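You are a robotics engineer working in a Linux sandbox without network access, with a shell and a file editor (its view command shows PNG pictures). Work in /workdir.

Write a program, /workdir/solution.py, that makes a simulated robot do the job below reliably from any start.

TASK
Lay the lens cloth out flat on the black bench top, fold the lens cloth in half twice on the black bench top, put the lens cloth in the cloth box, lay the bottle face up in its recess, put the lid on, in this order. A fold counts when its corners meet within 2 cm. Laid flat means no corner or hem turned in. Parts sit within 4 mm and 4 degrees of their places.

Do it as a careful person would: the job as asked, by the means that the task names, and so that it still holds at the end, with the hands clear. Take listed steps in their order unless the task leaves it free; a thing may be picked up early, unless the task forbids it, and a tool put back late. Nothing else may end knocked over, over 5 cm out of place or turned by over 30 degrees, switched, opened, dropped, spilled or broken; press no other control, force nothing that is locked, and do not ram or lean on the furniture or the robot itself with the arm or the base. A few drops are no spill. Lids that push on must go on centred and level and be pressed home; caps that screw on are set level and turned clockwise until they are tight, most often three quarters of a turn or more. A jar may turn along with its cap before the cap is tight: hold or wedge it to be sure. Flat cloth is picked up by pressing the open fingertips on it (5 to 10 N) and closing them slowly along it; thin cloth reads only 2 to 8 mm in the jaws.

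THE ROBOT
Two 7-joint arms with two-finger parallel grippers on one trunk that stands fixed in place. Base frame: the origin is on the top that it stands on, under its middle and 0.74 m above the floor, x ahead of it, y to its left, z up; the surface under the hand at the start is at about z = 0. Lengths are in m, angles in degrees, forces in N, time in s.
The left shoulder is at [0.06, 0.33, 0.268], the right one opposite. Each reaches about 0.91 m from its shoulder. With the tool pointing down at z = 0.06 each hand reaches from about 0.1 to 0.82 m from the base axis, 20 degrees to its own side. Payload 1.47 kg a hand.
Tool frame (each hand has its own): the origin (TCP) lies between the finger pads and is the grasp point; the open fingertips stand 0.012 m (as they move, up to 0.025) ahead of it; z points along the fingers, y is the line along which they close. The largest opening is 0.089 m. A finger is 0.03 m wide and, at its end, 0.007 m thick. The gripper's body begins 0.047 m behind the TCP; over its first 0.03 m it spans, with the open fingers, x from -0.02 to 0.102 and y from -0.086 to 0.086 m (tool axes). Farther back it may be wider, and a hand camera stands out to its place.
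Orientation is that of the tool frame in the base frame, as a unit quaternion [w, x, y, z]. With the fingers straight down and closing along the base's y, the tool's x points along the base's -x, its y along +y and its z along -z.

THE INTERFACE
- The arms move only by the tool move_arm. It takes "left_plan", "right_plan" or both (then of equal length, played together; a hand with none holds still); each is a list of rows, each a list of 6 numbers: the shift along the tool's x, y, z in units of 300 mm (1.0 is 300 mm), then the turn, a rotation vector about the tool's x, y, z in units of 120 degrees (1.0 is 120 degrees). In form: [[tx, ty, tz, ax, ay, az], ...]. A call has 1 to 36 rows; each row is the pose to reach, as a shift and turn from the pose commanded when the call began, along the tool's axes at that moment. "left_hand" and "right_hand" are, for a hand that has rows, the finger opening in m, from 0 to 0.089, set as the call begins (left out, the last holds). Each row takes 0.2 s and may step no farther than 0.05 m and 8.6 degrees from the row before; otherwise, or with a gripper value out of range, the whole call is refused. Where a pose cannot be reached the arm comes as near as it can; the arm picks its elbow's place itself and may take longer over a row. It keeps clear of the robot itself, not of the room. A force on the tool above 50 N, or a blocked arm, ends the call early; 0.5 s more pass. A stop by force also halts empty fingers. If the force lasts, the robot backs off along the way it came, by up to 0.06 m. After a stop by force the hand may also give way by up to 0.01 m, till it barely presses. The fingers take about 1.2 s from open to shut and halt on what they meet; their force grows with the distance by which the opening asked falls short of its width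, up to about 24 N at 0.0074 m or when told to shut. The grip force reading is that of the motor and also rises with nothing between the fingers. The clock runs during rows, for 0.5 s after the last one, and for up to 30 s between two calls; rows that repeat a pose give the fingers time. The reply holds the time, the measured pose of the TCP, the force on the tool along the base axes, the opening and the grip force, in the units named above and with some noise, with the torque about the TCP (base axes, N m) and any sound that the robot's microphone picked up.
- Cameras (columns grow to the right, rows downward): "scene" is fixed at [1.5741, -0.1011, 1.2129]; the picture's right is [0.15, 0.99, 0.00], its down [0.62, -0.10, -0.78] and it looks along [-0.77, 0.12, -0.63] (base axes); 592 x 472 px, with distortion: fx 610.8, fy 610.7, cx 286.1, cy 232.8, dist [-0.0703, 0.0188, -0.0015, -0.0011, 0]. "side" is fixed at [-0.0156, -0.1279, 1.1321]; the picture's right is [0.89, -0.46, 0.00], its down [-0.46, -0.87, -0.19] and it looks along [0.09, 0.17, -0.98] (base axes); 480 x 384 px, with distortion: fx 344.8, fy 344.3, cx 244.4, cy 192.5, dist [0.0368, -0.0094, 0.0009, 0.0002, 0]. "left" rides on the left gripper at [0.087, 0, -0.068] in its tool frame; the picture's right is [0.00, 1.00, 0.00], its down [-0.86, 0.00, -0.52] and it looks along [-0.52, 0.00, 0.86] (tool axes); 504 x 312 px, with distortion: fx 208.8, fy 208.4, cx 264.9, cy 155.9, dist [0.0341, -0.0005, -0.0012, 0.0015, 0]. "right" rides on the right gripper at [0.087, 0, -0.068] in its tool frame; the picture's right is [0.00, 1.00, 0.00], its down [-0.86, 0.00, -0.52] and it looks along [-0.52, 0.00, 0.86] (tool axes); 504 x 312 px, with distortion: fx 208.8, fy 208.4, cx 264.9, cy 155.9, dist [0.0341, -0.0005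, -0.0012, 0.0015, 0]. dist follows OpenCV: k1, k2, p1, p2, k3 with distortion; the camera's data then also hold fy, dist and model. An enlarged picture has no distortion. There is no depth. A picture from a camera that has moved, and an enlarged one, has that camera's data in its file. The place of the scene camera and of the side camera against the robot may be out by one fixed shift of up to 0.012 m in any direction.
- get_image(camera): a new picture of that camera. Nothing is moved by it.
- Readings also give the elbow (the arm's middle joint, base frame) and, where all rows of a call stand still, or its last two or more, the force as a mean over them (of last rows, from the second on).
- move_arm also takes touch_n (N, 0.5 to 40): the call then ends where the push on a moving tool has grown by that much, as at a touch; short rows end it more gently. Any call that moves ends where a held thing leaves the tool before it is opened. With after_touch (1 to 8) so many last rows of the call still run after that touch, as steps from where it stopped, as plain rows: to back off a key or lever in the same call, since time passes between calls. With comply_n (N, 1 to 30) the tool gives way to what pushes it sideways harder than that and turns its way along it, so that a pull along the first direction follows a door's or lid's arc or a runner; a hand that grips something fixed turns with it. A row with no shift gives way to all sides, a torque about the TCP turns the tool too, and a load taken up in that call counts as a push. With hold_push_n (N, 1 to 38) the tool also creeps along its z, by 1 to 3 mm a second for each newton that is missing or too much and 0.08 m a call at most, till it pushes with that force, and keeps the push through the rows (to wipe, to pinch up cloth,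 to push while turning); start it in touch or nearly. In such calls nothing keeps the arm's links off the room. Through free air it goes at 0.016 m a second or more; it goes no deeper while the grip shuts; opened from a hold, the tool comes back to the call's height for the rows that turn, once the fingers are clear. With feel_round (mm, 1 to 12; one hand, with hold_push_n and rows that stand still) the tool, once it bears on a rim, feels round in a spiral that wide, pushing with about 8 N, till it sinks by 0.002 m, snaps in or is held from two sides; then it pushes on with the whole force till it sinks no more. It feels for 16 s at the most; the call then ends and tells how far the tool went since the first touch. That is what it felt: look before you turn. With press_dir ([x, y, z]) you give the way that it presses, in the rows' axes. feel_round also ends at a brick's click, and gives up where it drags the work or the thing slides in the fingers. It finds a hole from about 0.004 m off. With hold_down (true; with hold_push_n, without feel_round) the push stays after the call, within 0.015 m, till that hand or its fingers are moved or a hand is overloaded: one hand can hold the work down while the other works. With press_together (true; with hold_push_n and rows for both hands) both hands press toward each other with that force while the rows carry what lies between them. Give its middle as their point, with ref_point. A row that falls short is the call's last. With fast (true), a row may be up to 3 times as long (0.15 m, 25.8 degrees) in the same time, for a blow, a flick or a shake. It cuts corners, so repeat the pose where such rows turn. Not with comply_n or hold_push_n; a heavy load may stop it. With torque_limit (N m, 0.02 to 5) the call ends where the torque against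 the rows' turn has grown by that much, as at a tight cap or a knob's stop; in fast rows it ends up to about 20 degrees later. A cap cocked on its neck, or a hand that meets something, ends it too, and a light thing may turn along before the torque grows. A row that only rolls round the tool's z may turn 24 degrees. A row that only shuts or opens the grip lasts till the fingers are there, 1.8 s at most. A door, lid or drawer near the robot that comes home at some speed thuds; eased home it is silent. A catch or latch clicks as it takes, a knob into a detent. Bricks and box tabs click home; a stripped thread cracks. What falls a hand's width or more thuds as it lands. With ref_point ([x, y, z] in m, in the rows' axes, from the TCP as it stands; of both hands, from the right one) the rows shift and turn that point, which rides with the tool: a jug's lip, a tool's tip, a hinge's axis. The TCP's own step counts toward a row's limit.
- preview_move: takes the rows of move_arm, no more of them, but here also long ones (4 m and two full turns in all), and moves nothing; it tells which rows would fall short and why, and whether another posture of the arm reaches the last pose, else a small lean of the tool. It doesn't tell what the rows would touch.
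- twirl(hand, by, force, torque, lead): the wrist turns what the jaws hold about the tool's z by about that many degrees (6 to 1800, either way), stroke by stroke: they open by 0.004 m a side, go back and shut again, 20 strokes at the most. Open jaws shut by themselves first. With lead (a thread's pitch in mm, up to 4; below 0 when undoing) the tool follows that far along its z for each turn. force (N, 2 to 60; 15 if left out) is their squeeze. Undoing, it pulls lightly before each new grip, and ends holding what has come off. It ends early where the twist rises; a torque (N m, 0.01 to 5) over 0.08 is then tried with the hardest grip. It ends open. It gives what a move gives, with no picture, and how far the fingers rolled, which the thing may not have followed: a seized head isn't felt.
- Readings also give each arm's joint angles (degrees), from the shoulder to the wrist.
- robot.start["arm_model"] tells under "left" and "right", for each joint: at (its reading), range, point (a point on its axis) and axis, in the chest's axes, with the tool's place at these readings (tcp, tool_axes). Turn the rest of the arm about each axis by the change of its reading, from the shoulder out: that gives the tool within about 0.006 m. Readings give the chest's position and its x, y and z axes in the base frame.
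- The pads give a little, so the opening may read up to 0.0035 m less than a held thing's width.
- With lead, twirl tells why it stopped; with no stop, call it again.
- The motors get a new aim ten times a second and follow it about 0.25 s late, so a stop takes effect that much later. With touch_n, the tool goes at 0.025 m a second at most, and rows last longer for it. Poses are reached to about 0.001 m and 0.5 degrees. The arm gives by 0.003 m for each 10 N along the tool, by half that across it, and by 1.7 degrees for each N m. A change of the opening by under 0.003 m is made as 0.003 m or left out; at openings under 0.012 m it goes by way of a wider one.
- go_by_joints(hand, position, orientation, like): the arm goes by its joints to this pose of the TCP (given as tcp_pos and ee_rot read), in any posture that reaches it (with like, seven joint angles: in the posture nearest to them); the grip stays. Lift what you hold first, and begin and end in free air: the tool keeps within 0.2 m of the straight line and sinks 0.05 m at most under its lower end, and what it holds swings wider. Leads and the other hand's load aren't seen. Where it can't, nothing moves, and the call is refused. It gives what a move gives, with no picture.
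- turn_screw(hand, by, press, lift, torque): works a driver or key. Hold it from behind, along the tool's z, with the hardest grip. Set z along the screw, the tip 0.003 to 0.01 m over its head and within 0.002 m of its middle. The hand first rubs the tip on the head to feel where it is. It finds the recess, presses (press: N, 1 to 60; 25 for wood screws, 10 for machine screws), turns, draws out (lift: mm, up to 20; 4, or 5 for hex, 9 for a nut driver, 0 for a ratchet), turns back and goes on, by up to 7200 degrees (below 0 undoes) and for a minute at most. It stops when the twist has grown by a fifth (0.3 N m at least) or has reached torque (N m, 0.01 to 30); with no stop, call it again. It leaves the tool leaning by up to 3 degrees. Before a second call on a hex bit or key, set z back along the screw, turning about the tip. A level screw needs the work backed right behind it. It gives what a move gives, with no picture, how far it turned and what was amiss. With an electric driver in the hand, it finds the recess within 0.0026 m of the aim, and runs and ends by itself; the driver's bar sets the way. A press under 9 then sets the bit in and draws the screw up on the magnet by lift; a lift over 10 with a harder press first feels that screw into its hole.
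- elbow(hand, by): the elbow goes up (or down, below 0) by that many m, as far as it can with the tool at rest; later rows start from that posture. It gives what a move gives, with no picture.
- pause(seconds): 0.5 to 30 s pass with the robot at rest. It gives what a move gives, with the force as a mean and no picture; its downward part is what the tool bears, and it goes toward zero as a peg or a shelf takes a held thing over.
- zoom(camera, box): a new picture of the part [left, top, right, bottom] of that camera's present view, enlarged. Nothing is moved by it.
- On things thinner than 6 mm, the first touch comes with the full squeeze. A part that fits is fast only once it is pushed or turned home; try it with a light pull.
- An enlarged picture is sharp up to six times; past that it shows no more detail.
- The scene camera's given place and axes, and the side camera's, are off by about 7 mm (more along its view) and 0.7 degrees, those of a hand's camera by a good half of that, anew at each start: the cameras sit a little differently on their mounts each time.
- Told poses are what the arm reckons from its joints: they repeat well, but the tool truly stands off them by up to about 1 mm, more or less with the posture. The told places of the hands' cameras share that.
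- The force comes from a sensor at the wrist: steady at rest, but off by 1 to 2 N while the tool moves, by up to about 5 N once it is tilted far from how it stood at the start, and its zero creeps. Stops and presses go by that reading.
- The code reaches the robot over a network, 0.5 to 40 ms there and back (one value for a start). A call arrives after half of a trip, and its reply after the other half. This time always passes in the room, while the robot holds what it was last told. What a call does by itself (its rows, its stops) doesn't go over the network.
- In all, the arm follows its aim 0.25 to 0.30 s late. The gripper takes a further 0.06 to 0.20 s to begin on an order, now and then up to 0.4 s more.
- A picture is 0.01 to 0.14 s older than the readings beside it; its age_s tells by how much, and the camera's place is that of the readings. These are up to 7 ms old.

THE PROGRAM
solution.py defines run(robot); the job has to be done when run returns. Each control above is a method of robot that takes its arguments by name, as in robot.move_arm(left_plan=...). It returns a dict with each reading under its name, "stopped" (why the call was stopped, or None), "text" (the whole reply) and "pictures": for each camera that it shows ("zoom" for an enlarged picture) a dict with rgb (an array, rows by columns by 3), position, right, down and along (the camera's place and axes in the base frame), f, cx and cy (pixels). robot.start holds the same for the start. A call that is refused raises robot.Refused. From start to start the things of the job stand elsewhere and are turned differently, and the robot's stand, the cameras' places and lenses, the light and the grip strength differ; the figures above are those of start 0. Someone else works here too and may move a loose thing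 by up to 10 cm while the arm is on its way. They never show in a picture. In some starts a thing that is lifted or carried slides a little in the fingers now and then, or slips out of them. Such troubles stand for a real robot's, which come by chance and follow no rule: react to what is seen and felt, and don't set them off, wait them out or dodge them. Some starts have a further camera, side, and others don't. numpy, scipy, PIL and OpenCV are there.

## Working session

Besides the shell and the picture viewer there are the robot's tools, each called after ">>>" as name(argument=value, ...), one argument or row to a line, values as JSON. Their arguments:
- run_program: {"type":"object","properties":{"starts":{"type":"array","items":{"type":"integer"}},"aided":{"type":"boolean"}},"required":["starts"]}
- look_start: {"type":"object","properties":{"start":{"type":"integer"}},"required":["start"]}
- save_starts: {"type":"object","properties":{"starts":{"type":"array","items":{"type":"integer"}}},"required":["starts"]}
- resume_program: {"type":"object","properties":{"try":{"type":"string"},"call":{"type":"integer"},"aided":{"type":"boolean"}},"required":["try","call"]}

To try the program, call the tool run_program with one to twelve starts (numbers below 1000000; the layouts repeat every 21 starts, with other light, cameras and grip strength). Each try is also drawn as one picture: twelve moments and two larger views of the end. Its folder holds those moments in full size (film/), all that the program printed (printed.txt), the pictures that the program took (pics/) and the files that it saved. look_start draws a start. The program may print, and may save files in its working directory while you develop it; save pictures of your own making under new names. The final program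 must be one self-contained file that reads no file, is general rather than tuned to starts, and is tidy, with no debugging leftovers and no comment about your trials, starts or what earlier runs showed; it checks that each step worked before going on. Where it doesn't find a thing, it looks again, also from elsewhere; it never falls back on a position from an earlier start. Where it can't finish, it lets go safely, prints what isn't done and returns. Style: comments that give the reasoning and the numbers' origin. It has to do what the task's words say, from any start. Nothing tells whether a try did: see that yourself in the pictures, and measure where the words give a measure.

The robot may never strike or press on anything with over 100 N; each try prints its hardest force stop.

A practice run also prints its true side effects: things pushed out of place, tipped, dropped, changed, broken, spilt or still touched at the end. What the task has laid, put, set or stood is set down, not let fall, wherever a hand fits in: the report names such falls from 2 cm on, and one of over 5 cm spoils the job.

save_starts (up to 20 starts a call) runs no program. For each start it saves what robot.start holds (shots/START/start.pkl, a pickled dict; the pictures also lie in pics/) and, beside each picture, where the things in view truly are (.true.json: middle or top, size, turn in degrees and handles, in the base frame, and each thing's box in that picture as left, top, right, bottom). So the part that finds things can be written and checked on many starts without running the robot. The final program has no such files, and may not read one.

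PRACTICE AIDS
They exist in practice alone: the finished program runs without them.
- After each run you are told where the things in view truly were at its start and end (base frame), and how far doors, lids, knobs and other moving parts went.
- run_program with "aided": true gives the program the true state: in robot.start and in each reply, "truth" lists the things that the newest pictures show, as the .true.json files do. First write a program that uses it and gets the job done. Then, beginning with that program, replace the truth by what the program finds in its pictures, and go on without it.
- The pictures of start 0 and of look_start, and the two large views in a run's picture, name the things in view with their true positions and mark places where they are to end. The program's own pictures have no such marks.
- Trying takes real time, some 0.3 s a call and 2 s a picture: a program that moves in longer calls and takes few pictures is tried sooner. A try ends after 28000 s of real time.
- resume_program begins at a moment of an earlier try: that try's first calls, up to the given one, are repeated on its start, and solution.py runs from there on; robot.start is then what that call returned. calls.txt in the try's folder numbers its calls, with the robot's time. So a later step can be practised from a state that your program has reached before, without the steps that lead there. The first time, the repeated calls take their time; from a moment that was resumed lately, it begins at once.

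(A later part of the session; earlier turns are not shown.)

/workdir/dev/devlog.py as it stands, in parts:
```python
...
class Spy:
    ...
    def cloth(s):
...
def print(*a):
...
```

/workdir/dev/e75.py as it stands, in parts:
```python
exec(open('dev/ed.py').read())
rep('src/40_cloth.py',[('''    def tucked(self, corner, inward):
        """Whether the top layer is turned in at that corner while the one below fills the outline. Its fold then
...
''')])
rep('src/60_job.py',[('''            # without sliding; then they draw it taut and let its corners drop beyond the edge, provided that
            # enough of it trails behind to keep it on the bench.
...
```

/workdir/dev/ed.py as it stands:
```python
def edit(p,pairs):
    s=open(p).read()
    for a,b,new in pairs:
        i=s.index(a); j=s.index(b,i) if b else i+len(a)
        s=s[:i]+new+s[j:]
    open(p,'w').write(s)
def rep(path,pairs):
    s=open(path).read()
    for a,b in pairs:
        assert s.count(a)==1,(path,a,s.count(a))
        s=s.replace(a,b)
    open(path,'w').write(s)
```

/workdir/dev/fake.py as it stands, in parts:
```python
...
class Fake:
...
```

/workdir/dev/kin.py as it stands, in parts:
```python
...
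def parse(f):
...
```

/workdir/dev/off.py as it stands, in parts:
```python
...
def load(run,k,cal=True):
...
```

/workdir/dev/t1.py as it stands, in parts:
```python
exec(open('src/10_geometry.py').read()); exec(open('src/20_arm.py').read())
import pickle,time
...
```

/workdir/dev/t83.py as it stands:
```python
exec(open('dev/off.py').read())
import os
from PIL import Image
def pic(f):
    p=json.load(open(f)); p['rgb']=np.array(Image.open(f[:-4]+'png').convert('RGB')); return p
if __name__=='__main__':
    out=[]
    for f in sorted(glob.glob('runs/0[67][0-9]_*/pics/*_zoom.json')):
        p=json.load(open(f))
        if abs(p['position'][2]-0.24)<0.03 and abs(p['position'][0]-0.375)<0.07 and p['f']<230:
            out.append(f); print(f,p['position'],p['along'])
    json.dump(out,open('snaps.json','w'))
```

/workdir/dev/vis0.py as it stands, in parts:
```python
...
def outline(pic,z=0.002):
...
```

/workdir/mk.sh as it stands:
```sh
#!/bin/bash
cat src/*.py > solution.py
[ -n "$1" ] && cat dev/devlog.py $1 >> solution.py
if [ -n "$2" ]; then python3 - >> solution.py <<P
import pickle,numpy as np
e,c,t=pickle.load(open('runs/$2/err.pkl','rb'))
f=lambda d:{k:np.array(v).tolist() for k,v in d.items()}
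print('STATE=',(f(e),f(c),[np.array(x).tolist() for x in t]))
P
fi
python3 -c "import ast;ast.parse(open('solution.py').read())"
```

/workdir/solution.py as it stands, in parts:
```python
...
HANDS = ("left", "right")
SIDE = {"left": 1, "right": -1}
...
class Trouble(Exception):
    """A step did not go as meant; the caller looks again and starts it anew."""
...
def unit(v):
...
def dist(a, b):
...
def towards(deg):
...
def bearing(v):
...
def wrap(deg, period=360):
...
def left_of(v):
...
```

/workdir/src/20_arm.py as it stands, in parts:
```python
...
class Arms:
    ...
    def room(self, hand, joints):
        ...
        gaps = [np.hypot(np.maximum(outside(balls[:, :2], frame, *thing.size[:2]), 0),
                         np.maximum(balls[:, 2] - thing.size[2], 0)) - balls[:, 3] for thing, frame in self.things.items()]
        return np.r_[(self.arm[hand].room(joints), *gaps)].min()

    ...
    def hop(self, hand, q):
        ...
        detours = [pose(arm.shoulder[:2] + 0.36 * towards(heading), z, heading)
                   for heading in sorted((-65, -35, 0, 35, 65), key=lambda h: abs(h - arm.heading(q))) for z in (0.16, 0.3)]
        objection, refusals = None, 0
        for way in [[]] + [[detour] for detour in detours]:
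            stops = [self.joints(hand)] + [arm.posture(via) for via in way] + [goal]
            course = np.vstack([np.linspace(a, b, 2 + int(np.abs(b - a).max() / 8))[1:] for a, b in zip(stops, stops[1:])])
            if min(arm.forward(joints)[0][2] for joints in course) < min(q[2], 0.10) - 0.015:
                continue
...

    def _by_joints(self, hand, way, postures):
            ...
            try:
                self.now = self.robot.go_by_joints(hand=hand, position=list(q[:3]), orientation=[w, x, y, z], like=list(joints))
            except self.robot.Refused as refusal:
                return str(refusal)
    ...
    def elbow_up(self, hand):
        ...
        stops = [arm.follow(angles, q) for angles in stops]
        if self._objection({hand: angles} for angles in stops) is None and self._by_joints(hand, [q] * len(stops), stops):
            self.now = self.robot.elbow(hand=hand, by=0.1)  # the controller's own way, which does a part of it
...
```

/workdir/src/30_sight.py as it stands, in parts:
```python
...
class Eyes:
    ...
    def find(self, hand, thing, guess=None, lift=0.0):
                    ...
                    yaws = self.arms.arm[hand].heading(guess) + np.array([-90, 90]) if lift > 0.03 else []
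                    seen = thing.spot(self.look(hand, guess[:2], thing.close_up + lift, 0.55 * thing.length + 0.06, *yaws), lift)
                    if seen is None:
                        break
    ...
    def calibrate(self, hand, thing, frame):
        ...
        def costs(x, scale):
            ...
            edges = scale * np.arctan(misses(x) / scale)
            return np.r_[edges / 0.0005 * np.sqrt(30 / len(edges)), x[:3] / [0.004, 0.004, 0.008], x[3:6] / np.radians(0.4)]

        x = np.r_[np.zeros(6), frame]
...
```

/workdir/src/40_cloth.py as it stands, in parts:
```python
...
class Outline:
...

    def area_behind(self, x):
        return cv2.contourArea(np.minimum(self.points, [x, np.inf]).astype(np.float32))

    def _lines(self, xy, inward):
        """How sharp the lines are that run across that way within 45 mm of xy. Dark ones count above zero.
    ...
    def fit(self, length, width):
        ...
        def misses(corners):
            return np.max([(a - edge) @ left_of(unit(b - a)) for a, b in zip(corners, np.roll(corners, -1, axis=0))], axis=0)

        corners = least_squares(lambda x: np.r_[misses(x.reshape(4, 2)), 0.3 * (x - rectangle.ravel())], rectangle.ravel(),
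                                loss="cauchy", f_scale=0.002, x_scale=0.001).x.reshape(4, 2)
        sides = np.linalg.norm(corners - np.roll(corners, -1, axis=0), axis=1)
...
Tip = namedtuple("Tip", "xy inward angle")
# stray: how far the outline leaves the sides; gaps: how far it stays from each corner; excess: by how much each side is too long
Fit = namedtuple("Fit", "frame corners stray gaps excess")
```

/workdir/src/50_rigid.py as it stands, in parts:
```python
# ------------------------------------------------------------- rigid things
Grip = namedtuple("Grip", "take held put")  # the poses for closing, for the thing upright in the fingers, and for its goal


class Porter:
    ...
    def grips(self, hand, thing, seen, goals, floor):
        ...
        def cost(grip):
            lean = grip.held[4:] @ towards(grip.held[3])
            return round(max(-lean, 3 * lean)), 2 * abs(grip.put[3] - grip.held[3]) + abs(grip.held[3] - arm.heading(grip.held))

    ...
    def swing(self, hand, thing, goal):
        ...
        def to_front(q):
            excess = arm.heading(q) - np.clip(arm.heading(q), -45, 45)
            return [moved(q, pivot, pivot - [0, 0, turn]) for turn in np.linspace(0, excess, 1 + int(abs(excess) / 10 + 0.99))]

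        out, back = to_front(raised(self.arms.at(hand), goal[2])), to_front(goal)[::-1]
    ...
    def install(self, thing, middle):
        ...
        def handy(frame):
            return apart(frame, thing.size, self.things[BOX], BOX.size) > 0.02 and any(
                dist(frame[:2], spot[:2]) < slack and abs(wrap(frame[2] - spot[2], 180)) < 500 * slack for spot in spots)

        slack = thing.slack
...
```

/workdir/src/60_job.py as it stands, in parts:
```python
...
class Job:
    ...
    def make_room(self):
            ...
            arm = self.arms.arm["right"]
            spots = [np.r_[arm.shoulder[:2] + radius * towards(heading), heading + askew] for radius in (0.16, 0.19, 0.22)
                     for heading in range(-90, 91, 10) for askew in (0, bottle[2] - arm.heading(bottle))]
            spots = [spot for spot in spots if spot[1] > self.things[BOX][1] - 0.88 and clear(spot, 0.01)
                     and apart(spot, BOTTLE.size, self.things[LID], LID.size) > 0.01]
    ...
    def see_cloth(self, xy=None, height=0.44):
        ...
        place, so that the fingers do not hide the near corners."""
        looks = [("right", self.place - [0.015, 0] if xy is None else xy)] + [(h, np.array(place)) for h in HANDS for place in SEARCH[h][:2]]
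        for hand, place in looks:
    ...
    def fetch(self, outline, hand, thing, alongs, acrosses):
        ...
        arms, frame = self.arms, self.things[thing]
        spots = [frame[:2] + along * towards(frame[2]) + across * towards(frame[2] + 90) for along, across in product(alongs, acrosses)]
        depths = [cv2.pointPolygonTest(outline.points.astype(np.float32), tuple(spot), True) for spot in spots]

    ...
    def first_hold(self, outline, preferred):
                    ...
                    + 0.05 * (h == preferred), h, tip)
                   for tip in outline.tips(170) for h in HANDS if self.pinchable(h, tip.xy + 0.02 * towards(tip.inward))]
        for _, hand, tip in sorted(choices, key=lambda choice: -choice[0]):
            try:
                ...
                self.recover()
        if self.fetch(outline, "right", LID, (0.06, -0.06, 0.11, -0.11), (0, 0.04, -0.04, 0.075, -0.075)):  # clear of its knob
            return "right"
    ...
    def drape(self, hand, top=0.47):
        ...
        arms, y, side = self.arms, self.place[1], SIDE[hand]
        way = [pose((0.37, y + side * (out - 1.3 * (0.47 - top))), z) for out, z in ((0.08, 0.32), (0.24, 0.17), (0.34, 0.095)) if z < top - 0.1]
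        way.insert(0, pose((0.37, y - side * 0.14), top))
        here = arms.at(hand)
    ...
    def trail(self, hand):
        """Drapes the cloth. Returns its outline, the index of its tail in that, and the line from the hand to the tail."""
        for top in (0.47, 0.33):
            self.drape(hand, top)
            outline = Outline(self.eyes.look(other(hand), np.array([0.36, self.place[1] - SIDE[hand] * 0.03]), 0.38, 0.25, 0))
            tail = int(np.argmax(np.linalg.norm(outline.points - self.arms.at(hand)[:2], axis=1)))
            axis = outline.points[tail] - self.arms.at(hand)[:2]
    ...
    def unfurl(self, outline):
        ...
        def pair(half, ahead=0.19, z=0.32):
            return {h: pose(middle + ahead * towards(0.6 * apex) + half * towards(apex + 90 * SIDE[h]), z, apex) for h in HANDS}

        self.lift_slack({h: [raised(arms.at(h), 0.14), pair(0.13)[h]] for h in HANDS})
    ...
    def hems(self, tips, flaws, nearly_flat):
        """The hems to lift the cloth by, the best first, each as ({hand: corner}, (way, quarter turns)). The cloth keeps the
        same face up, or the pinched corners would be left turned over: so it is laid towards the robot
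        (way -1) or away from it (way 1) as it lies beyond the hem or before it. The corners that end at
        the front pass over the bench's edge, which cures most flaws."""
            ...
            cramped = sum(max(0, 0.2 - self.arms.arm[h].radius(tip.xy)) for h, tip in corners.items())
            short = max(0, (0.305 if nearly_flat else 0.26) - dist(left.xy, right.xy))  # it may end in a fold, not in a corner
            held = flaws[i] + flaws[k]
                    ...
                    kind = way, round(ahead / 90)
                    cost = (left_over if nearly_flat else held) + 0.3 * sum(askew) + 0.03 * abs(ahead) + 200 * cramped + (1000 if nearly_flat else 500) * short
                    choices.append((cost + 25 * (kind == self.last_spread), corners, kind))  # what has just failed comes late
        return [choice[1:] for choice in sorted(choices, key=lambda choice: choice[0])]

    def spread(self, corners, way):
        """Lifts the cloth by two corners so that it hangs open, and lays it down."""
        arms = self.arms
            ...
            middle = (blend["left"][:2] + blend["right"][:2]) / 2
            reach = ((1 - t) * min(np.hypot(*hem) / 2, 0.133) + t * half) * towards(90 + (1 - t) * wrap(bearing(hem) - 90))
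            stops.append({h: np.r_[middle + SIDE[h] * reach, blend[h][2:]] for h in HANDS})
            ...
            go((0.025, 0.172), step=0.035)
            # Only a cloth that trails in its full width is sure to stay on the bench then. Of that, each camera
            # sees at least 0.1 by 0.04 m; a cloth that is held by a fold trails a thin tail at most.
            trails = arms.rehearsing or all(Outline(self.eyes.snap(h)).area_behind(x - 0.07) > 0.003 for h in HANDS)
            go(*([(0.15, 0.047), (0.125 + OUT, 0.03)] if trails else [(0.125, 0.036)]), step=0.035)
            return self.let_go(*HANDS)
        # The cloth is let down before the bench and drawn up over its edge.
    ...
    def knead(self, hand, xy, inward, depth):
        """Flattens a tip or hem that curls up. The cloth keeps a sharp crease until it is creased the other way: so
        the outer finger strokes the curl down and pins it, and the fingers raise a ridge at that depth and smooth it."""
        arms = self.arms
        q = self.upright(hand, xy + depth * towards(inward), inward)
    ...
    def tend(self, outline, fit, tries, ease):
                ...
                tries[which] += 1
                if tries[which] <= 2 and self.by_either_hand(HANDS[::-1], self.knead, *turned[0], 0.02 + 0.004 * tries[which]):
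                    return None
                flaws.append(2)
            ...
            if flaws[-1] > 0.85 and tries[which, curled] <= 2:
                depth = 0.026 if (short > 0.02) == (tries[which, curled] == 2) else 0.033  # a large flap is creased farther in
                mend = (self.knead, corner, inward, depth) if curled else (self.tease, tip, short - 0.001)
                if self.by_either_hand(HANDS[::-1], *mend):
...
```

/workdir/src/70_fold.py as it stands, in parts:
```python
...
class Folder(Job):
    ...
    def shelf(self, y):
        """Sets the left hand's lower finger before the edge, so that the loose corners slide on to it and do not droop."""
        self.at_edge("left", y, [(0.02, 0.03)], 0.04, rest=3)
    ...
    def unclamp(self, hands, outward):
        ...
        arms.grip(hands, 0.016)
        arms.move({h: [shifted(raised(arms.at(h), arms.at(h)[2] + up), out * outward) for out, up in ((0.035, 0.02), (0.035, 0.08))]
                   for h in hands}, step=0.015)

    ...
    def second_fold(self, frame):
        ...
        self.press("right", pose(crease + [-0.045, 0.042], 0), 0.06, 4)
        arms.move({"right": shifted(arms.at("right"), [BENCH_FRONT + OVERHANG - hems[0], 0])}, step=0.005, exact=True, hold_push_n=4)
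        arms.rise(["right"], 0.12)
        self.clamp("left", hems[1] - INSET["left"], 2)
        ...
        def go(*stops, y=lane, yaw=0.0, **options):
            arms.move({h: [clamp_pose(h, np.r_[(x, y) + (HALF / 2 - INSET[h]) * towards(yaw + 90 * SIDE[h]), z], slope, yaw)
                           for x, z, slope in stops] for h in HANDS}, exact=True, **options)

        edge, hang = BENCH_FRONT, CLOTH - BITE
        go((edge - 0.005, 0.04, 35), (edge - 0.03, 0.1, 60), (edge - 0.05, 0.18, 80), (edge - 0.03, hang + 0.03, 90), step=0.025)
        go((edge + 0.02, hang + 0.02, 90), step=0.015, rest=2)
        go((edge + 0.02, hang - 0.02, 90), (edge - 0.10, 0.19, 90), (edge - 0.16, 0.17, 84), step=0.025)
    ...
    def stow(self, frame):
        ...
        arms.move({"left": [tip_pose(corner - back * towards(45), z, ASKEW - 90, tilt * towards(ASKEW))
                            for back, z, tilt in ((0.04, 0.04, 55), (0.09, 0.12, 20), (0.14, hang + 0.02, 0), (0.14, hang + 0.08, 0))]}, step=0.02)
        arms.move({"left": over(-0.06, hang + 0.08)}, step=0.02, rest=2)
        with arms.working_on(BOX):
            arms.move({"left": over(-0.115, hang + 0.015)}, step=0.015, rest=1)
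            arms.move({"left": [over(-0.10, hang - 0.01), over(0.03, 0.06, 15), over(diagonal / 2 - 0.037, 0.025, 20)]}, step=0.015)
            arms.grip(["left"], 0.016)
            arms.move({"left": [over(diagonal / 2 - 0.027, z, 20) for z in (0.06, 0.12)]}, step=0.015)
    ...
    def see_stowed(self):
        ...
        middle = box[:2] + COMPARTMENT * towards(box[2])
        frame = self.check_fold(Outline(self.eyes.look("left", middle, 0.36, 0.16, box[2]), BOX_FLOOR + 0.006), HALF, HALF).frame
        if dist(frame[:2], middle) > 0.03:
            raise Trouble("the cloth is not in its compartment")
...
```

```bash
cd /workdir; cat > dev/t89.py <<'E'
exec(open('dev/t83.py').read().split("if __name__")[0])
YB={**dict.fromkeys((1,2,5,8,14,16,19),.03),**dict.fromkeys((3,7,10,15,18,20),-.17),9:-.07,13:-.07,11:.08,0:.13,12:.13,17:.13,4:.18,6:.18}
for f in json.load(open('snaps.json')):
    if not f.startswith('runs/07'): continue
    p=pic(f); v=View(p); st=int(f.split('start')[1].split('/')[0])
    y=min(0,YB[st%21]+0.35-0.105-0.1575-0.04+0.008); x=0.3475
    side=1 if p['position'][1]>y else -1
    o=Outline(v)
    s=is_yellow(*v.sample(np.r_[x,y,0],np.linspace(-0.11,-0.07,9),side*np.linspace(0.04,0.11,15),0.002)).mean()
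    print(f[5:],side,'%.3f'%(p['position'][1]-y),'behind %.4f'%o.area_behind(x-0.07),'strip %.2f'%s)
E
python3 dev/t89.py
```

```text
073_start114/pics/180_zoom.json 1 0.046 behind 0.0137 strip 1.00
073_start115/pics/212_zoom.json 1 0.061 behind 0.0184 strip 1.00
073_start115/pics/307_zoom.json 1 0.045 behind 0.0089 strip 1.00
073_start115/pics/438_zoom.json 1 0.045 behind 0.0076 strip 1.00
073_start115/pics/507_zoom.json 1 0.045 behind 0.0069 strip 1.00
073_start115/pics/605_zoom.json 1 0.051 behind 0.0073 strip 1.00
073_start115/pics/747_zoom.json 1 0.040 behind 0.0070 strip 1.00
073_start116/pics/195_zoom.json 1 0.232 behind 0.0000 strip 0.00
073_start116/pics/196_zoom.json -1 -0.083 behind 0.0017 strip 0.01
073_start116/pics/259_zoom.json 1 0.058 behind 0.0000 strip 0.00
073_start116/pics/607_zoom.json 1 0.038 behind 0.0126 strip 1.00
073_start116/pics/733_zoom.json 1 0.037 behind 0.0054 strip 0.84
073_start116/pics/864_zoom.json 1 0.048 behind 0.0085 strip 1.00
073_start116/pics/939_zoom.json 1 0.226 behind 0.0241 strip 1.00
073_start117/pics/219_zoom.json 1 0.064 behind 0.0228 strip 1.00
073_start117/pics/309_zoom.json 1 0.227 behind 0.0218 strip 1.00
073_start117/pics/392_zoom.json 1 0.054 behind 0.0096 strip 1.00
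073_start117/pics/477_zoom.json 1 0.054 behind 0.0080 strip 1.00
073_start117/pics/537_zoom.json 1 0.060 behind 0.0071 strip 1.00
073_start117/pics/592_zoom.json 1 0.044 behind 0.0080 strip 1.00
073_start119/pics/194_zoom.json 1 0.053 behind 0.0106 strip 1.00
073_start119/pics/436_zoom.json 1 0.039 behind 0.0133 strip 1.00
073_start119/pics/638_zoom.json 1 0.058 behind 0.0180 strip 0.99
073_start119/pics/715_zoom.json 1 0.048 behind 0.0065 strip 1.00
073_start120/pics/351_zoom.json 1 0.065 behind 0.0262 strip 1.00
073_start120/pics/429_zoom.json 1 0.044 behind 0.0087 strip 1.00
073_start120/pics/497_zoom.json 1 0.044 behind 0.0098 strip 1.00
073_start121/pics/235_zoom.json 1 0.044 behind 0.0035 strip 0.93
073_start121/pics/306_zoom.json 1 0.049 behind 0.0091 strip 1.00
073_start121/pics/410_zoom.json 1 0.059 behind 0.0075 strip 1.00
073_start122/pics/251_zoom.json 1 0.049 behind 0.0094 strip 1.00
073_start123/pics/171_zoom.json 1 0.071 behind 0.0179 strip 1.00
073_start124/pics/153_zoom.json 1 0.058 behind 0.0069 strip 1.00
074_start126/pics/177_zoom.json 1 0.058 behind 0.0020 strip 0.67
074_start126/pics/269_zoom.json 1 0.048 behind 0.0065 strip 1.00
074_start127/pics/315_zoom.json 1 0.222 behind 0.0183 strip 1.00
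074_start128/pics/301_zoom.json 1 0.038 behind 0.0103 strip 1.00
074_start129/pics/170_zoom.json 1 0.050 behind 0.0258 strip 0.93
074_start129/pics/246_zoom.json 1 0.065 behind 0.0277 strip 1.00
074_start129/pics/343_zoom.json 1 0.036 behind 0.0106 strip 1.00
074_start130/pics/275_zoom.json 1 0.048 behind 0.0101 strip 1.00
074_start131/pics/1080_zoom.json 1 0.221 behind 0.0253 strip 1.00
074_start131/pics/1221_zoom.json 1 0.049 behind 0.0079 strip 1.00
074_start131/pics/1337_zoom.json 1 0.049 behind 0.0071 strip 1.00
074_start131/pics/1484_zoom.json 1 0.034 behind 0.0085 strip 1.00
074_start131/pics/1610_zoom.json 1 0.054 behind 0.0062 strip 1.00
074_start131/pics/320_zoom.json 1 0.227 behind 0.0243 strip 1.00
074_start131/pics/373_zoom.json 1 0.045 behind 0.0060 strip 0.98
074_start131/pics/458_zoom.json 1 0.050 behind 0.0078 strip 1.00
074_start131/pics/538_zoom.json 1 0.039 behind 0.0082 strip 1.00
074_start131/pics/588_zoom.json 1 0.038 behind 0.0062 strip 1.00
074_start131/pics/673_zoom.json 1 0.221 behind 0.0161 strip 1.00
074_start131/pics/838_zoom.json 1 0.039 behind 0.0053 strip 0.81
074_start131/pics/960_zoom.json 1 0.050 behind 0.0072 strip 1.00
074_start132/pics/279_zoom.json 1 0.043 behind 0.0011 strip 0.17
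074_start133/pics/207_zoom.json 1 0.057 behind 0.0158 strip 0.64
074_start133/pics/328_zoom.json 1 0.047 behind 0.0084 strip 1.00
074_start134/pics/121_zoom.json 1 0.053 behind 0.0000 strip 0.00
074_start134/pics/122_zoom.json -1 -0.053 behind 0.0000 strip 0.00
074_start135/pics/231_zoom.json 1 0.046 behind 0.0115 strip 1.00
074_start136/pics/216_zoom.json 1 0.057 behind 0.0286 strip 1.00
074_start137/pics/189_zoom.json 1 0.207 behind 0.0159 strip 1.00
074_start137/pics/478_zoom.json 1 0.049 behind 0.0056 strip 1.00
```

```bash
cd /workdir; cat > dev/e76.py <<'E'
exec(open('dev/ed.py').read())
rep('src/40_cloth.py',[('''    def area_behind(self, x):
        return cv2.contourArea(np.minimum(self.points, [x, np.inf]).astype(np.float32))

''','')])
rep('src/60_job.py',[('''            # Only a cloth that trails in its full width is sure to stay on the bench then. Of that, each camera
            # sees at least 0.1 by 0.04 m; a cloth that is held by a fold trails a thin tail at most.
            trails = arms.rehearsing or all(Outline(self.eyes.snap(h)).area_behind(x - 0.07) > 0.003 for h in HANDS)
            go(*([(0.15, 0.047), (0.125 + OUT, 0.03)] if trails else [(0.125, 0.036)]), step=0.035)
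''','''            anchored = arms.rehearsing or all(self.trails_behind(h) for h in HANDS)
            go(*([(0.15, 0.047), (0.125 + OUT, 0.03)] if anchored else [(0.125, 0.036)]), step=0.035)
'''),
('''    def spread(self, corners, way):
''','''    def trails_behind(self, hand):
        """Whether the cloth covers the back of its place on that hand's side. Only a cloth that trails in its full
        width stays on the bench when its front drops beyond the edge; one held by a fold trails a thin tail at most."""
        along, across = np.linspace(-0.11, -0.07, 9), SIDE[hand] * np.linspace(0.04, 0.11, 15)
        return is_yellow(*self.eyes.snap(hand).sample(np.r_[self.place, 0], along, across, 0.002)).mean() > 0.5

    def spread(self, corners, way):
'''),
('''                if tries[which] <= 2 and self.by_either_hand(HANDS[::-1], self.knead, *turned[0], 0.02 + 0.004 * tries[which]):
''','''                depth = 0.024 if tries[which] == 1 else 0.028  # the outer finger then pins the hem's last 4 or 8 mm
                if tries[which] <= 2 and self.by_either_hand(HANDS[::-1], self.knead, *turned[0], depth):
'''),
])
import os; os.system('./mk.sh; cp solution.py /tmp/before_wrap.py')
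def w(path,pairs): rep(path,pairs)
w('src/20_arm.py',[
('''                         np.maximum(balls[:, 2] - thing.size[2], 0)) - balls[:, 3] for thing, frame in self.things.items()]''',
'''                         np.maximum(balls[:, 2] - thing.size[2], 0)) - balls[:, 3]
                for thing, frame in self.things.items()]'''),
('''key=lambda h: abs(h - arm.heading(q))) for z in (0.16, 0.3)]''','''key=lambda h: abs(h - arm.heading(q)))
                   for z in (0.16, 0.3)]'''),
('''2 + int(np.abs(b - a).max() / 8))[1:] for a, b in zip(stops, stops[1:])])''','''2 + int(np.abs(b - a).max() / 8))[1:]
                                for a, b in zip(stops, stops[1:])])'''),
('''orientation=[w, x, y, z], like=list(joints))''','''orientation=[w, x, y, z],
                                                   like=list(joints))'''),
('''        if self._objection({hand: angles} for angles in stops) is None and self._by_joints(hand, [q] * len(stops), stops):''',
'''        if (self._objection({hand: angles} for angles in stops) is None
                and self._by_joints(hand, [q] * len(stops), stops)):'''),
])
w('src/30_sight.py',[
('''thing.close_up + lift, 0.55 * thing.length + 0.06, *yaws), lift)''','''thing.close_up + lift,
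                                                0.55 * thing.length + 0.06, *yaws), lift)'''),
('''np.sqrt(30 / len(edges)), x[:3] / [0.004''','''np.sqrt(30 / len(edges)),
                         x[:3] / [0.004'''),
])
w('src/40_cloth.py',[
('''left_of(unit(b - a)) for a, b in zip(corners''','''left_of(unit(b - a))
                           for a, b in zip(corners'''),
('''0.3 * (x - rectangle.ravel())], rectangle.ravel(),
                                loss="cauchy"''','''0.3 * (x - rectangle.ravel())],
                                rectangle.ravel(), loss="cauchy"'''),
('''from each corner; excess: by''','''from each corner;
# excess: by'''),
])
w('src/50_rigid.py',[
('''Grip = namedtuple("Grip", "take held put")  # the poses for closing, for the thing upright in the fingers, and for its goal''',
'''# the poses for closing, for the thing upright in the fingers, and for its goal
Grip = namedtuple("Grip", "take held put")'''),
('''return round(max(-lean, 3 * lean)), 2 * abs(grip.put[3] - grip.held[3]) + abs(grip.held[3] - arm.heading(grip.held))''',
'''return (round(max(-lean, 3 * lean)),
                    2 * abs(grip.put[3] - grip.held[3]) + abs(grip.held[3] - arm.heading(grip.held)))'''),
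('''pivot - [0, 0, turn]) for turn in np.linspace''','''pivot - [0, 0, turn])
                    for turn in np.linspace'''),
('''< 500 * slack for spot in spots)''','''< 500 * slack
                for spot in spots)'''),
])
w('src/60_job.py',[
('''heading + askew] for radius in (0.16, 0.19, 0.22)
                     for heading in range(-90, 91, 10) for askew''','''heading + askew]
                     for radius in (0.16, 0.19, 0.22) for heading in range(-90, 91, 10)
                     for askew'''),
('''        looks = [("right", self.place - [0.015, 0] if xy is None else xy)] + [(h, np.array(place)) for h in HANDS for place in SEARCH[h][:2]]''',
'''        looks = ([("right", self.place - [0.015, 0] if xy is None else xy)]
                 + [(h, np.array(place)) for h in HANDS for place in SEARCH[h][:2]])'''),
('''towards(frame[2] + 90) for along, across in product''','''towards(frame[2] + 90)
                 for along, across in product'''),
('''for tip in outline.tips(170) for h in HANDS if self.pinchable''','''for tip in outline.tips(170) for h in HANDS
                   if self.pinchable'''),
('''        if self.fetch(outline, "right", LID, (0.06, -0.06, 0.11, -0.11), (0, 0.04, -0.04, 0.075, -0.075)):  # clear of its knob''',
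'''        # these places are clear of the lid's knob
        if self.fetch(outline, "right", LID, (0.06, -0.06, 0.11, -0.11), (0, 0.04, -0.04, 0.075, -0.075)):'''),
('''(0.47 - top))), z) for out, z in''','''(0.47 - top))), z)
               for out, z in'''),
('''"""Drapes the cloth. Returns its outline, the index of its tail in that, and the line from the hand to the tail."""''',
'''"""Drapes the cloth. Returns its outline, the index of its tail in that, and the line from hand to tail."""'''),
('''self.place[1] - SIDE[hand] * 0.03]), 0.38, 0.25, 0))''','''self.place[1] - SIDE[hand] * 0.03]),
                                             0.38, 0.25, 0))'''),
('''z, apex) for h in HANDS}''','''z, apex)
                    for h in HANDS}'''),
('''        """The hems to lift the cloth by, the best first, each as ({hand: corner}, (way, quarter turns)). The cloth keeps the
        same face up, or the pinched corners would be left turned over: so it is laid towards the robot
''','''        """The hems to lift the cloth by, the best first, each as ({hand: corner}, (way, quarter turns)). The cloth
        keeps the same face up, or the pinched corners would be left turned over: so it is laid towards the robot
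'''),
('''            short = max(0, (0.305 if nearly_flat else 0.26) - dist(left.xy, right.xy))  # it may end in a fold, not in a corner''',
'''            # a short hem may end in a fold, not in a corner
            short = max(0, (0.305 if nearly_flat else 0.26) - dist(left.xy, right.xy))'''),
('''                    cost = (left_over if nearly_flat else held) + 0.3 * sum(askew) + 0.03 * abs(ahead) + 200 * cramped + (1000 if nearly_flat else 500) * short
                    choices.append((cost + 25 * (kind == self.last_spread), corners, kind))  # what has just failed comes late''',
'''                    cost = ((left_over if nearly_flat else held) + 0.3 * sum(askew) + 0.03 * abs(ahead)
                            + 200 * cramped + (1000 if nearly_flat else 500) * short)
                    # what has just failed comes late
                    choices.append((cost + 25 * (kind == self.last_spread), corners, kind))'''),
('''            reach = ((1 - t) * min(np.hypot(*hem) / 2, 0.133) + t * half) * towards(90 + (1 - t) * wrap(bearing(hem) - 90))''',
'''            reach = (((1 - t) * min(np.hypot(*hem) / 2, 0.133) + t * half)
                     * towards(90 + (1 - t) * wrap(bearing(hem) - 90)))'''),
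('''        """Flattens a tip or hem that curls up. The cloth keeps a sharp crease until it is creased the other way: so
        the outer finger strokes the curl down and pins it, and the fingers raise a ridge at that depth and smooth it."""''',
'''        """Flattens a tip or hem that curls up. The cloth keeps a sharp crease until it is creased the other way:
        so the outer finger strokes the curl down and pins it, and the fingers raise a ridge at that depth and
        smooth it out."""'''),
('''                depth = 0.026 if (short > 0.02) == (tries[which, curled] == 2) else 0.033  # a large flap is creased farther in''',
'''                # a large flap is creased farther in
                depth = 0.026 if (short > 0.02) == (tries[which, curled] == 2) else 0.033'''),
])
w('src/70_fold.py',[
('''"""Sets the left hand's lower finger before the edge, so that the loose corners slide on to it and do not droop."""''',
'''"""Sets the left hand's lower finger before the edge, so that the loose corners slide on to it, not droop."""'''),
('''out * outward) for out, up in ((0.035, 0.02), (0.035, 0.08))]
                   for h in hands}''','''out * outward)
                       for out, up in ((0.035, 0.02), (0.035, 0.08))] for h in hands}'''),
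('''hems[0], 0])}, step=0.005, exact''','''hems[0], 0])},
                  step=0.005, exact'''),
('''towards(yaw + 90 * SIDE[h]), z], slope, yaw)
                           for x, z, slope in stops]''','''towards(yaw + 90 * SIDE[h]), z],
                                      slope, yaw) for x, z, slope in stops]'''),
('''(edge - 0.05, 0.18, 80), (edge - 0.03, hang''','''(edge - 0.05, 0.18, 80),
           (edge - 0.03, hang'''),
('''(0.09, 0.12, 20), (0.14, hang + 0.02, 0), (0.14, hang + 0.08, 0))]}''','''(0.09, 0.12, 20),
                                                  (0.14, hang + 0.02, 0), (0.14, hang + 0.08, 0))]}'''),
('''over(0.03, 0.06, 15), over(diagonal''','''over(0.03, 0.06, 15),
                                over(diagonal'''),
('''        frame = self.check_fold(Outline(self.eyes.look("left", middle, 0.36, 0.16, box[2]), BOX_FLOOR + 0.006), HALF, HALF).frame''',
'''        frame = self.check_fold(Outline(self.eyes.look("left", middle, 0.36, 0.16, box[2]), BOX_FLOOR + 0.006),
                                HALF, HALF).frame'''),
])
E
python3 dev/e76.py; sed -n 140,185p src/50_rigid.py
```

```text
        self.swing(hand, thing, raised(grip.put, height))
        if to_box:
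            self.seat(hand, thing, grip.put)
        else:
            self.lower(hand, grip.put)
        if to_box and thing is LID:
            arms.grip([hand], 0.0, rest=4, hold_push_n=15, press_dir=list(arms.frame(hand)[1].inv().apply([0, 0, -1])))
        self.release(hand, thing, thing.spare_in_box if to_box else 0.012)

    def carry(self, hand, thing, seen, goals):
        """Takes the thing to the first of the goals for which all moves are free. Returns whether there was one."""
        arms = self.arms
        arms.park(other(hand))
        from_box, to_box = self.at_box(seen.frame), self.at_box(goals[0])
        seen = seen._replace(lift=seen.lift if from_box or seen.lift > 0.004 else 0.0)
        with arms.working_on(thing, *[BOX] * int(from_box or to_box)) as frames:
            # A thing that tips or slides in the fingers would catch the box's rim, so it is carried as high as may be.
            for grip, lift in ((grip, lift) for grip in islice(self.grips(hand, thing, seen, goals, thing.seat[2] * to_box), 150)
                               for lift in ((BOX.top + 0.045, BOX.top + 0.025) if from_box or to_box else (0.045,))):
                height = grip.held[2] + max(lift - seen.lift, 0.015)
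                if arms.can(self._transfer, hand, thing, grip, from_box, to_box, height):
                    try:
                        self._transfer(hand, thing, grip, from_box, to_box, height)
                    except Barred:
                        if self.holds(hand, thing) and arms.now[hand + "_grip_force"] > 5:  # back to where it came from
                            arms.rise([hand], height, exact=True)
                            self.swing(hand, thing, raised(grip.held, height))
                            self.lower(hand, grip.held)
                        raise
                    finally:
                        frames[thing] = np.r_[arms.at(hand)[:2], seen.frame[2] + arms.at(hand)[3] - grip.held[3]]
                        self._empty(hand, thing)
                    return True
        return False

    def _empty(self, hand, thing):
        """After a mishap: sets down what the hand still holds, right where it is, and clears the hand away."""
        arms = self.arms
        if arms.now[hand + "_grip_force"] > 5:
            if self.holds(hand, thing):
                arms.move({hand: raised(arms.at(hand), TIPS_DOWN)}, touch_n=5)
            self.release(hand, thing, thing.spare_in_box)
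        arms.rise([hand], 0.135)

    def shift(self, thing, goals, will_do):
        """Puts the thing on the bench at one of the goals, unless the place where it stands will do."""
```

```bash
cd /workdir; python3 - <<'E'
exec(open('dev/ed.py').read())
rep('src/50_rigid.py',[('''            # A thing that tips or slides in the fingers would catch the box's rim, so it is carried as high as may be.
            for grip, lift in ((grip, lift) for grip in islice(self.grips(hand, thing, seen, goals, thing.seat[2] * to_box), 150)
                               for lift in ((BOX.top + 0.045, BOX.top + 0.025) if from_box or to_box else (0.045,))):
''','''            grips = islice(self.grips(hand, thing, seen, goals, thing.seat[2] * to_box), 150)
            # A thing that tips or slides in the fingers would catch the box's rim, so it is carried as high as may be.
            lifts = (BOX.top + 0.045, BOX.top + 0.025) if from_box or to_box else (0.045,)
            for grip, lift in ((grip, lift) for grip in grips for lift in lifts):
''')])
E
./mk.sh; awk 'length>120 {print FILENAME":"FNR": "length": "$0}' src/*.py
python3 - <<'E'
import ast,difflib
def norm(f):
    t=ast.parse(open(f).read())
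    for n in ast.walk(t):
        if isinstance(n,(ast.FunctionDef,ast.ClassDef,ast.Module)) and ast.get_docstring(n): n.body=n.body[1:] or [ast.Pass()]
    return ast.unparse(t).splitlines()
print('\n'.join(difflib.unified_diff(norm('/tmp/before_wrap.py'),norm('/workdir/solution.py'),lineterm='',n=0)))
E
cat dev/t80.py | head -40; cat dev/fake.py
```

```text
--- 
+++ 
@@ -905 +905,3 @@
-            for grip, lift in ((grip, lift) for grip in islice(self.grips(hand, thing, seen, goals, thing.seat[2] * to_box), 150) for lift in ((BOX.top + 0.045, BOX.top + 0.025) if from_box or to_box else (0.045,))):
+            grips = islice(self.grips(hand, thing, seen, goals, thing.seat[2] * to_box), 150)
+            lifts = (BOX.top + 0.045, BOX.top + 0.025) if from_box or to_box else (0.045,)
+            for grip, lift in ((grip, lift) for grip in grips for lift in lifts):
exec(open('/workdir/dev/fake.py').read())
import re,builtins
J=Folder(Fake(verbose=False)); J.report=lambda t:None
D=pickle.load(open('tmp/ff.pkl','rb')); out=[]
for run,k,b,f,c,ok in D:
    v,t=load(run,b); J.place=np.array([0.3475,0]); J.see_cloth=lambda *a:Outline(v); J.draw=lambda *a:None
    try: J.see_fold(CLOTH)
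    except Trouble as e: out.append((run,k,ok,str(e)))
for o in out: print(o)
n=[]
for d in sorted(glob.glob('runs/06[567]_start*')+glob.glob('runs/073_start*')):
    L=open(d+'/log.txt').read()
    for q in re.finditer(r'PRINT end \[ *(\S+) +(\S+)',L):
        k=int(re.findall(r'\[#(\d+) [^\]]*\] zoom',L[:q.start()])[-1]); points=Outline(load(d[5:],k)[0]).points; lane=float(q.group(2))
        end = points[(np.abs(points[:, 1] - lane) < 0.055) & (points[:, 0] > points[:, 0].max() - 0.03)]
        x=float(q.group(1)); n.append((len(end),int((np.abs(points[:, 0] - x + 0.04) < 0.01).sum())))
print(np.min(n,0),np.max(n,0))
exec(open('/workdir/dev/off.py').read())
class Fake:
    class Refused(Exception): pass
    def __init__(s,start=5,verbose=True):
        s.start=pickle.load(open(f'/workdir/shots/{start}/start.pkl','rb')); s.v=verbose
        ch=np.array(s.start['chest position']); s.arm={h:Arm(h,s.start['arm_model'][h],ch) for h in HANDS}
        s.j={h:np.array(s.start[h+'_joint angles'],float) for h in HANDS}; s.w={h:0.089 for h in HANDS}
    def reply(s):
        r=dict(stopped=None,text='')
        for h in HANDS:
            p,R=s.arm[h].forward(s.j[h])[:2]; x,y,z,w=Rot.from_matrix(R).as_quat()
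            r.update({h+'_tcp_pos':p,h+'_ee_rot':[w,x,y,z],h+'_joint angles':s.j[h],h+'_gripper_width':max(s.w[h],0.002),h+'_grip_force':20*(s.w[h]<0.003),h+'_mean force':[0,0,0],h+'_force':[0,0,0]})
        return r
    def get_image(s,camera): return s.start
    def go_by_joints(s,hand,like,**k): s.j[hand]=np.array(like); return s.reply()
    def elbow(s,hand,by):
        arm=s.arm[hand]; j=s.j[hand]; p,R=arm.forward(j)[:2]; q=pose_of(p,Rot.from_matrix(R))
        for _ in range(60):
            tcp,rot,pts,ax=arm.forward(j); n=np.linalg.svd(np.vstack([np.cross(ax,tcp-pts).T,ax.T]))[2][-1]
            c=[arm.follow(j+d*n,q) for d in (-3,3)]; z=[arm.forward(x)[2][3][2] for x in c]
            if max(z)<=pts[3][2]: break
            j=c[int(np.argmax(z))]
        s.j[hand]=j; return s.reply()
    def move_arm(s,**k):
        for h in HANDS:
            if h+'_plan' in k:
                p,R=s.arm[h].forward(s.j[h])[:2]; R=Rot.from_matrix(R)
                for row in k[h+'_plan']:
                    q=pose_of(p+R.apply(np.array(row[:3])*0.3),R*Rot.from_rotvec(np.array(row[3:])*120,degrees=True)); s.j[h]=s.arm[h].follow(s.j[h],q)
                s.w[h]=k.get(h+'_hand',s.w[h])
                if s.v and len(k[h+'_plan'])>3: print('  ',h,q.round(2),s.j[h].round().astype(int),'room %.3f'%s.arm[h].room(s.j[h]))
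        return s.reply()
def job(yb,verbose=False):
    J=Job(Fake(verbose=verbose)); J.park(); J.things.update({BOX:np.array([0.305,yb+0.35,0])})
    J.place=np.array([0.3425,min(0.0,yb+0.35-0.3025)])
    def take(hand,tip,bites=None):
        A=J.arms; yaw=J._closing_yaw(hand,tip.xy,tip.inward); A.hop(hand,A.view_pose(hand,tip.xy,0.21,[yaw]))
        xy=tip.xy+0.016*towards(tip.inward); J.pinch({hand:(xy,yaw)},0.04); print('   take',hand,A.at(hand).round(2)); return tip
    J.take=take
    return J

def layout(s):
    T={}
    for f in glob.glob(f'/workdir/shots/{s}/pics/*.true.json'):
        for t in json.load(open(f))['things']:
            if 'centre' in t: T[t['name']]=t
    l=T['box lid']; b=T['cleaner bottle']
    return T['cloth box']['centre'][1]-0.35,np.r_[l['centre'][:2],l['yaw']+90],np.r_[b['centre'][:2],b['yaw']]
def where(t):
    import traceback; return str(t)+' '+str([(f.name,f.lineno) for f in traceback.extract_tb(t.__traceback__)][1:4])
def why(A,h,j):
    arm=A.arm[h]; b=arm.balls(j)
    d=dict(wall=(b[:,0]-WALL_X-b[:,3]),pole=np.hypot(b[:,0],b[:,1])-POLE_RADIUS-b[:,3])
    o={k:(round(v.min(),3),int(v.argmin())) for k,v in d.items()}; o['col']=round(gap_between(b[:4],b[-7:]),3); o['cam']=round(b[-1,2]-b[-1,3],3); o['all']=round(A.room(h,j),3); o['gap']=round(A.gap({h:j}),3)
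    return {k:(tuple(map(float,v)) if isinstance(v,tuple) else float(v)) for k,v in o.items()}
```

```bash
cd /workdir; cat > dev/t90.py <<'E'
exec(open('/workdir/dev/fake.py').read())
exec(open('dev/t83.py').read().split("if __name__")[0].split('\n',1)[1])
for k in (706,976,1354,1510,1109,608):
    J=Folder(Fake(verbose=False)); J.report=print; J.park(); J.things.update({BOX:np.array([0.305,0.38,0])}); J.place=np.array([0.3475,0])
    o=Outline(View(pic(f'runs/074_start131/pics/{k}_zoom.json'))); fit=o.fit(CLOTH,CLOTH)
    J.inspect=lambda o,c,i:(Tip(c,i,90),0)
    kn=J.knead
    def knead(*a):
        if not J.arms.rehearsing: print('  knead',a)
        return kn(*a)
    J.knead=knead
    tries=Counter()
    print(k,[J.tend(o,fit,tries,1) for _ in range(3)])
J.eyes.snap=lambda h:View(pic('runs/074_start132/pics/279_zoom.json')); print('132',J.trails_behind('left'))
J.eyes.snap=lambda h:View(pic('runs/074_start128/pics/301_zoom.json')); print('128',J.trails_behind('left'))
# lost cloth
def lost(*a): raise Trouble('the cloth is not to be seen')
J.see_cloth=lost
try: J.flatten()
except Trouble as t: print('END',t)
# false alarms
R=pickle.load(open('flap.pkl','rb')); n=[]
for f,r,g in R:
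    o=Outline(View(pic(f)))
    if any(o.hem_turned(c+0.03*towards(inw+45*s),inw-45*s) for _,k,s,c,inw in r): n.append(f[5:-10])
print(n)
E
python3 dev/t90.py; python3 dev/t80.py; (timeout 200 python3 dev/t11.py | tail -5); (timeout 200 python3 dev/t37.py | tail -8); python3 -m pyflakes solution.py 2>&1 | head
```

```text
  knead ('right', array([0.5083, 0.1216]), -182.20605265721196, 0.024)
  knead ('right', array([0.5083, 0.1216]), -182.20605265721196, 0.028)
706 [None, None, array([0., 0., 2., 0.])]
  knead ('right', array([0.5078, 0.1172]), -182.9371854406153, 0.024)
  knead ('right', array([0.5078, 0.1172]), -182.9371854406153, 0.028)
976 [None, None, array([0., 0., 2., 0.])]
  knead ('right', array([0.5007, 0.1163]), -181.73368487566674, 0.024)
  knead ('right', array([0.5007, 0.1163]), -181.73368487566674, 0.028)
1354 [None, None, array([0., 0., 2., 0.])]
  knead ('right', array([0.5012, 0.1011]), -188.65847914066188, 0.024)
  knead ('right', array([0.5012, 0.1011]), -188.65847914066188, 0.028)
1510 [None, None, array([0., 0., 2., 0.])]
1109 [array([0., 0., 0., 0.]), array([0., 0., 0., 0.]), array([0., 0., 0., 0.])]
  knead ('right', array([ 0.4806, -0.1407]), 93.2337315558133, 0.024)
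  knead ('right', array([ 0.4806, -0.1407]), 93.2337315558133, 0.028)
608 [None, None, array([0., 0., 0., 2.])]
132 False
128 True
laying the cloth flat: the cloth is not to be seen
laying the cloth flat: the cloth is not to be seen
laying the cloth flat: the cloth is not to be seen
END the cloth is lost
['074_start131/pics/608', '074_start131/pics/637', '074_start131/pics/706', '074_start131/pics/896', '074_start131/pics/907', '074_start131/pics/976', '074_start131/pics/1005', '074_start131/pics/1032', '074_start131/pics/1034', '074_start131/pics/1237', '074_start131/pics/1265', '074_start131/pics/1292', '074_start131/pics/1294', '074_start131/pics/1354', '074_start131/pics/1500', '074_start131/pics/1510', '074_start131/pics/1538', '074_start131/pics/1549', '074_start131/pics/1566']
('063_start75', 0, False, "the fold's outline is 15 mm out")
('065_start81', 0, True, 'a corner of the top layer is turned in')
('065_start85', 0, False, "the fold's outline is 14 mm out")
('066_start93', 1, False, "the fold's outline is 23 mm out")
('066_start98', 0, False, "the fold's outline is 18 mm out")
('067_start111', 0, False, "the fold's outline is 23 mm out")
('073_start117', 0, True, 'a corner of the top layer is turned in')
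('073_start119', 0, False, "the fold's outline is 24 mm out")
('073_start119', 1, False, "the fold's outline is 14 mm out")
[110  40] [111  41]
0.08 lid True
0.13 bottle True
0.13 lid True
0.18 bottle True
0.18 lid True
FR ok [-0.06 -0.06] 0.21 [('l', 'ok', 'ok'), ('r', 'ok', 'ok')]
[(1, 0, 'ok'), (1, 90, 'ok'), (1, -90, 'ok'), (-1, 0, 'ok'), (-1, -90, 'ok'), (-1, 90, 'ok')]
== 0.18
FL ok [ 0.06 -0.06] 0.21 [('l', 'ok', 'ok'), ('r', 'ok', 'ok')]
NL ok [-0.06 -0.06] 0.21 [('l', 'ok', 'ok'), ('r', 'ok', 'ok')]
NR ok [-0.06  0.06] 0.21 [('l', 'ok', 'ok'), ('r', 'ok', 'ok')]
FR ok [-0.06 -0.06] 0.21 [('l', 'ok', 'ok'), ('r', 'ok', 'ok')]
[(1, 0, 'ok'), (1, 90, 'ok'), (1, -90, 'ok'), (-1, 0, 'ok'), (-1, -90, 'ok'), (-1, 90, 'ok')]
python3.13: No module named pyflakes
```

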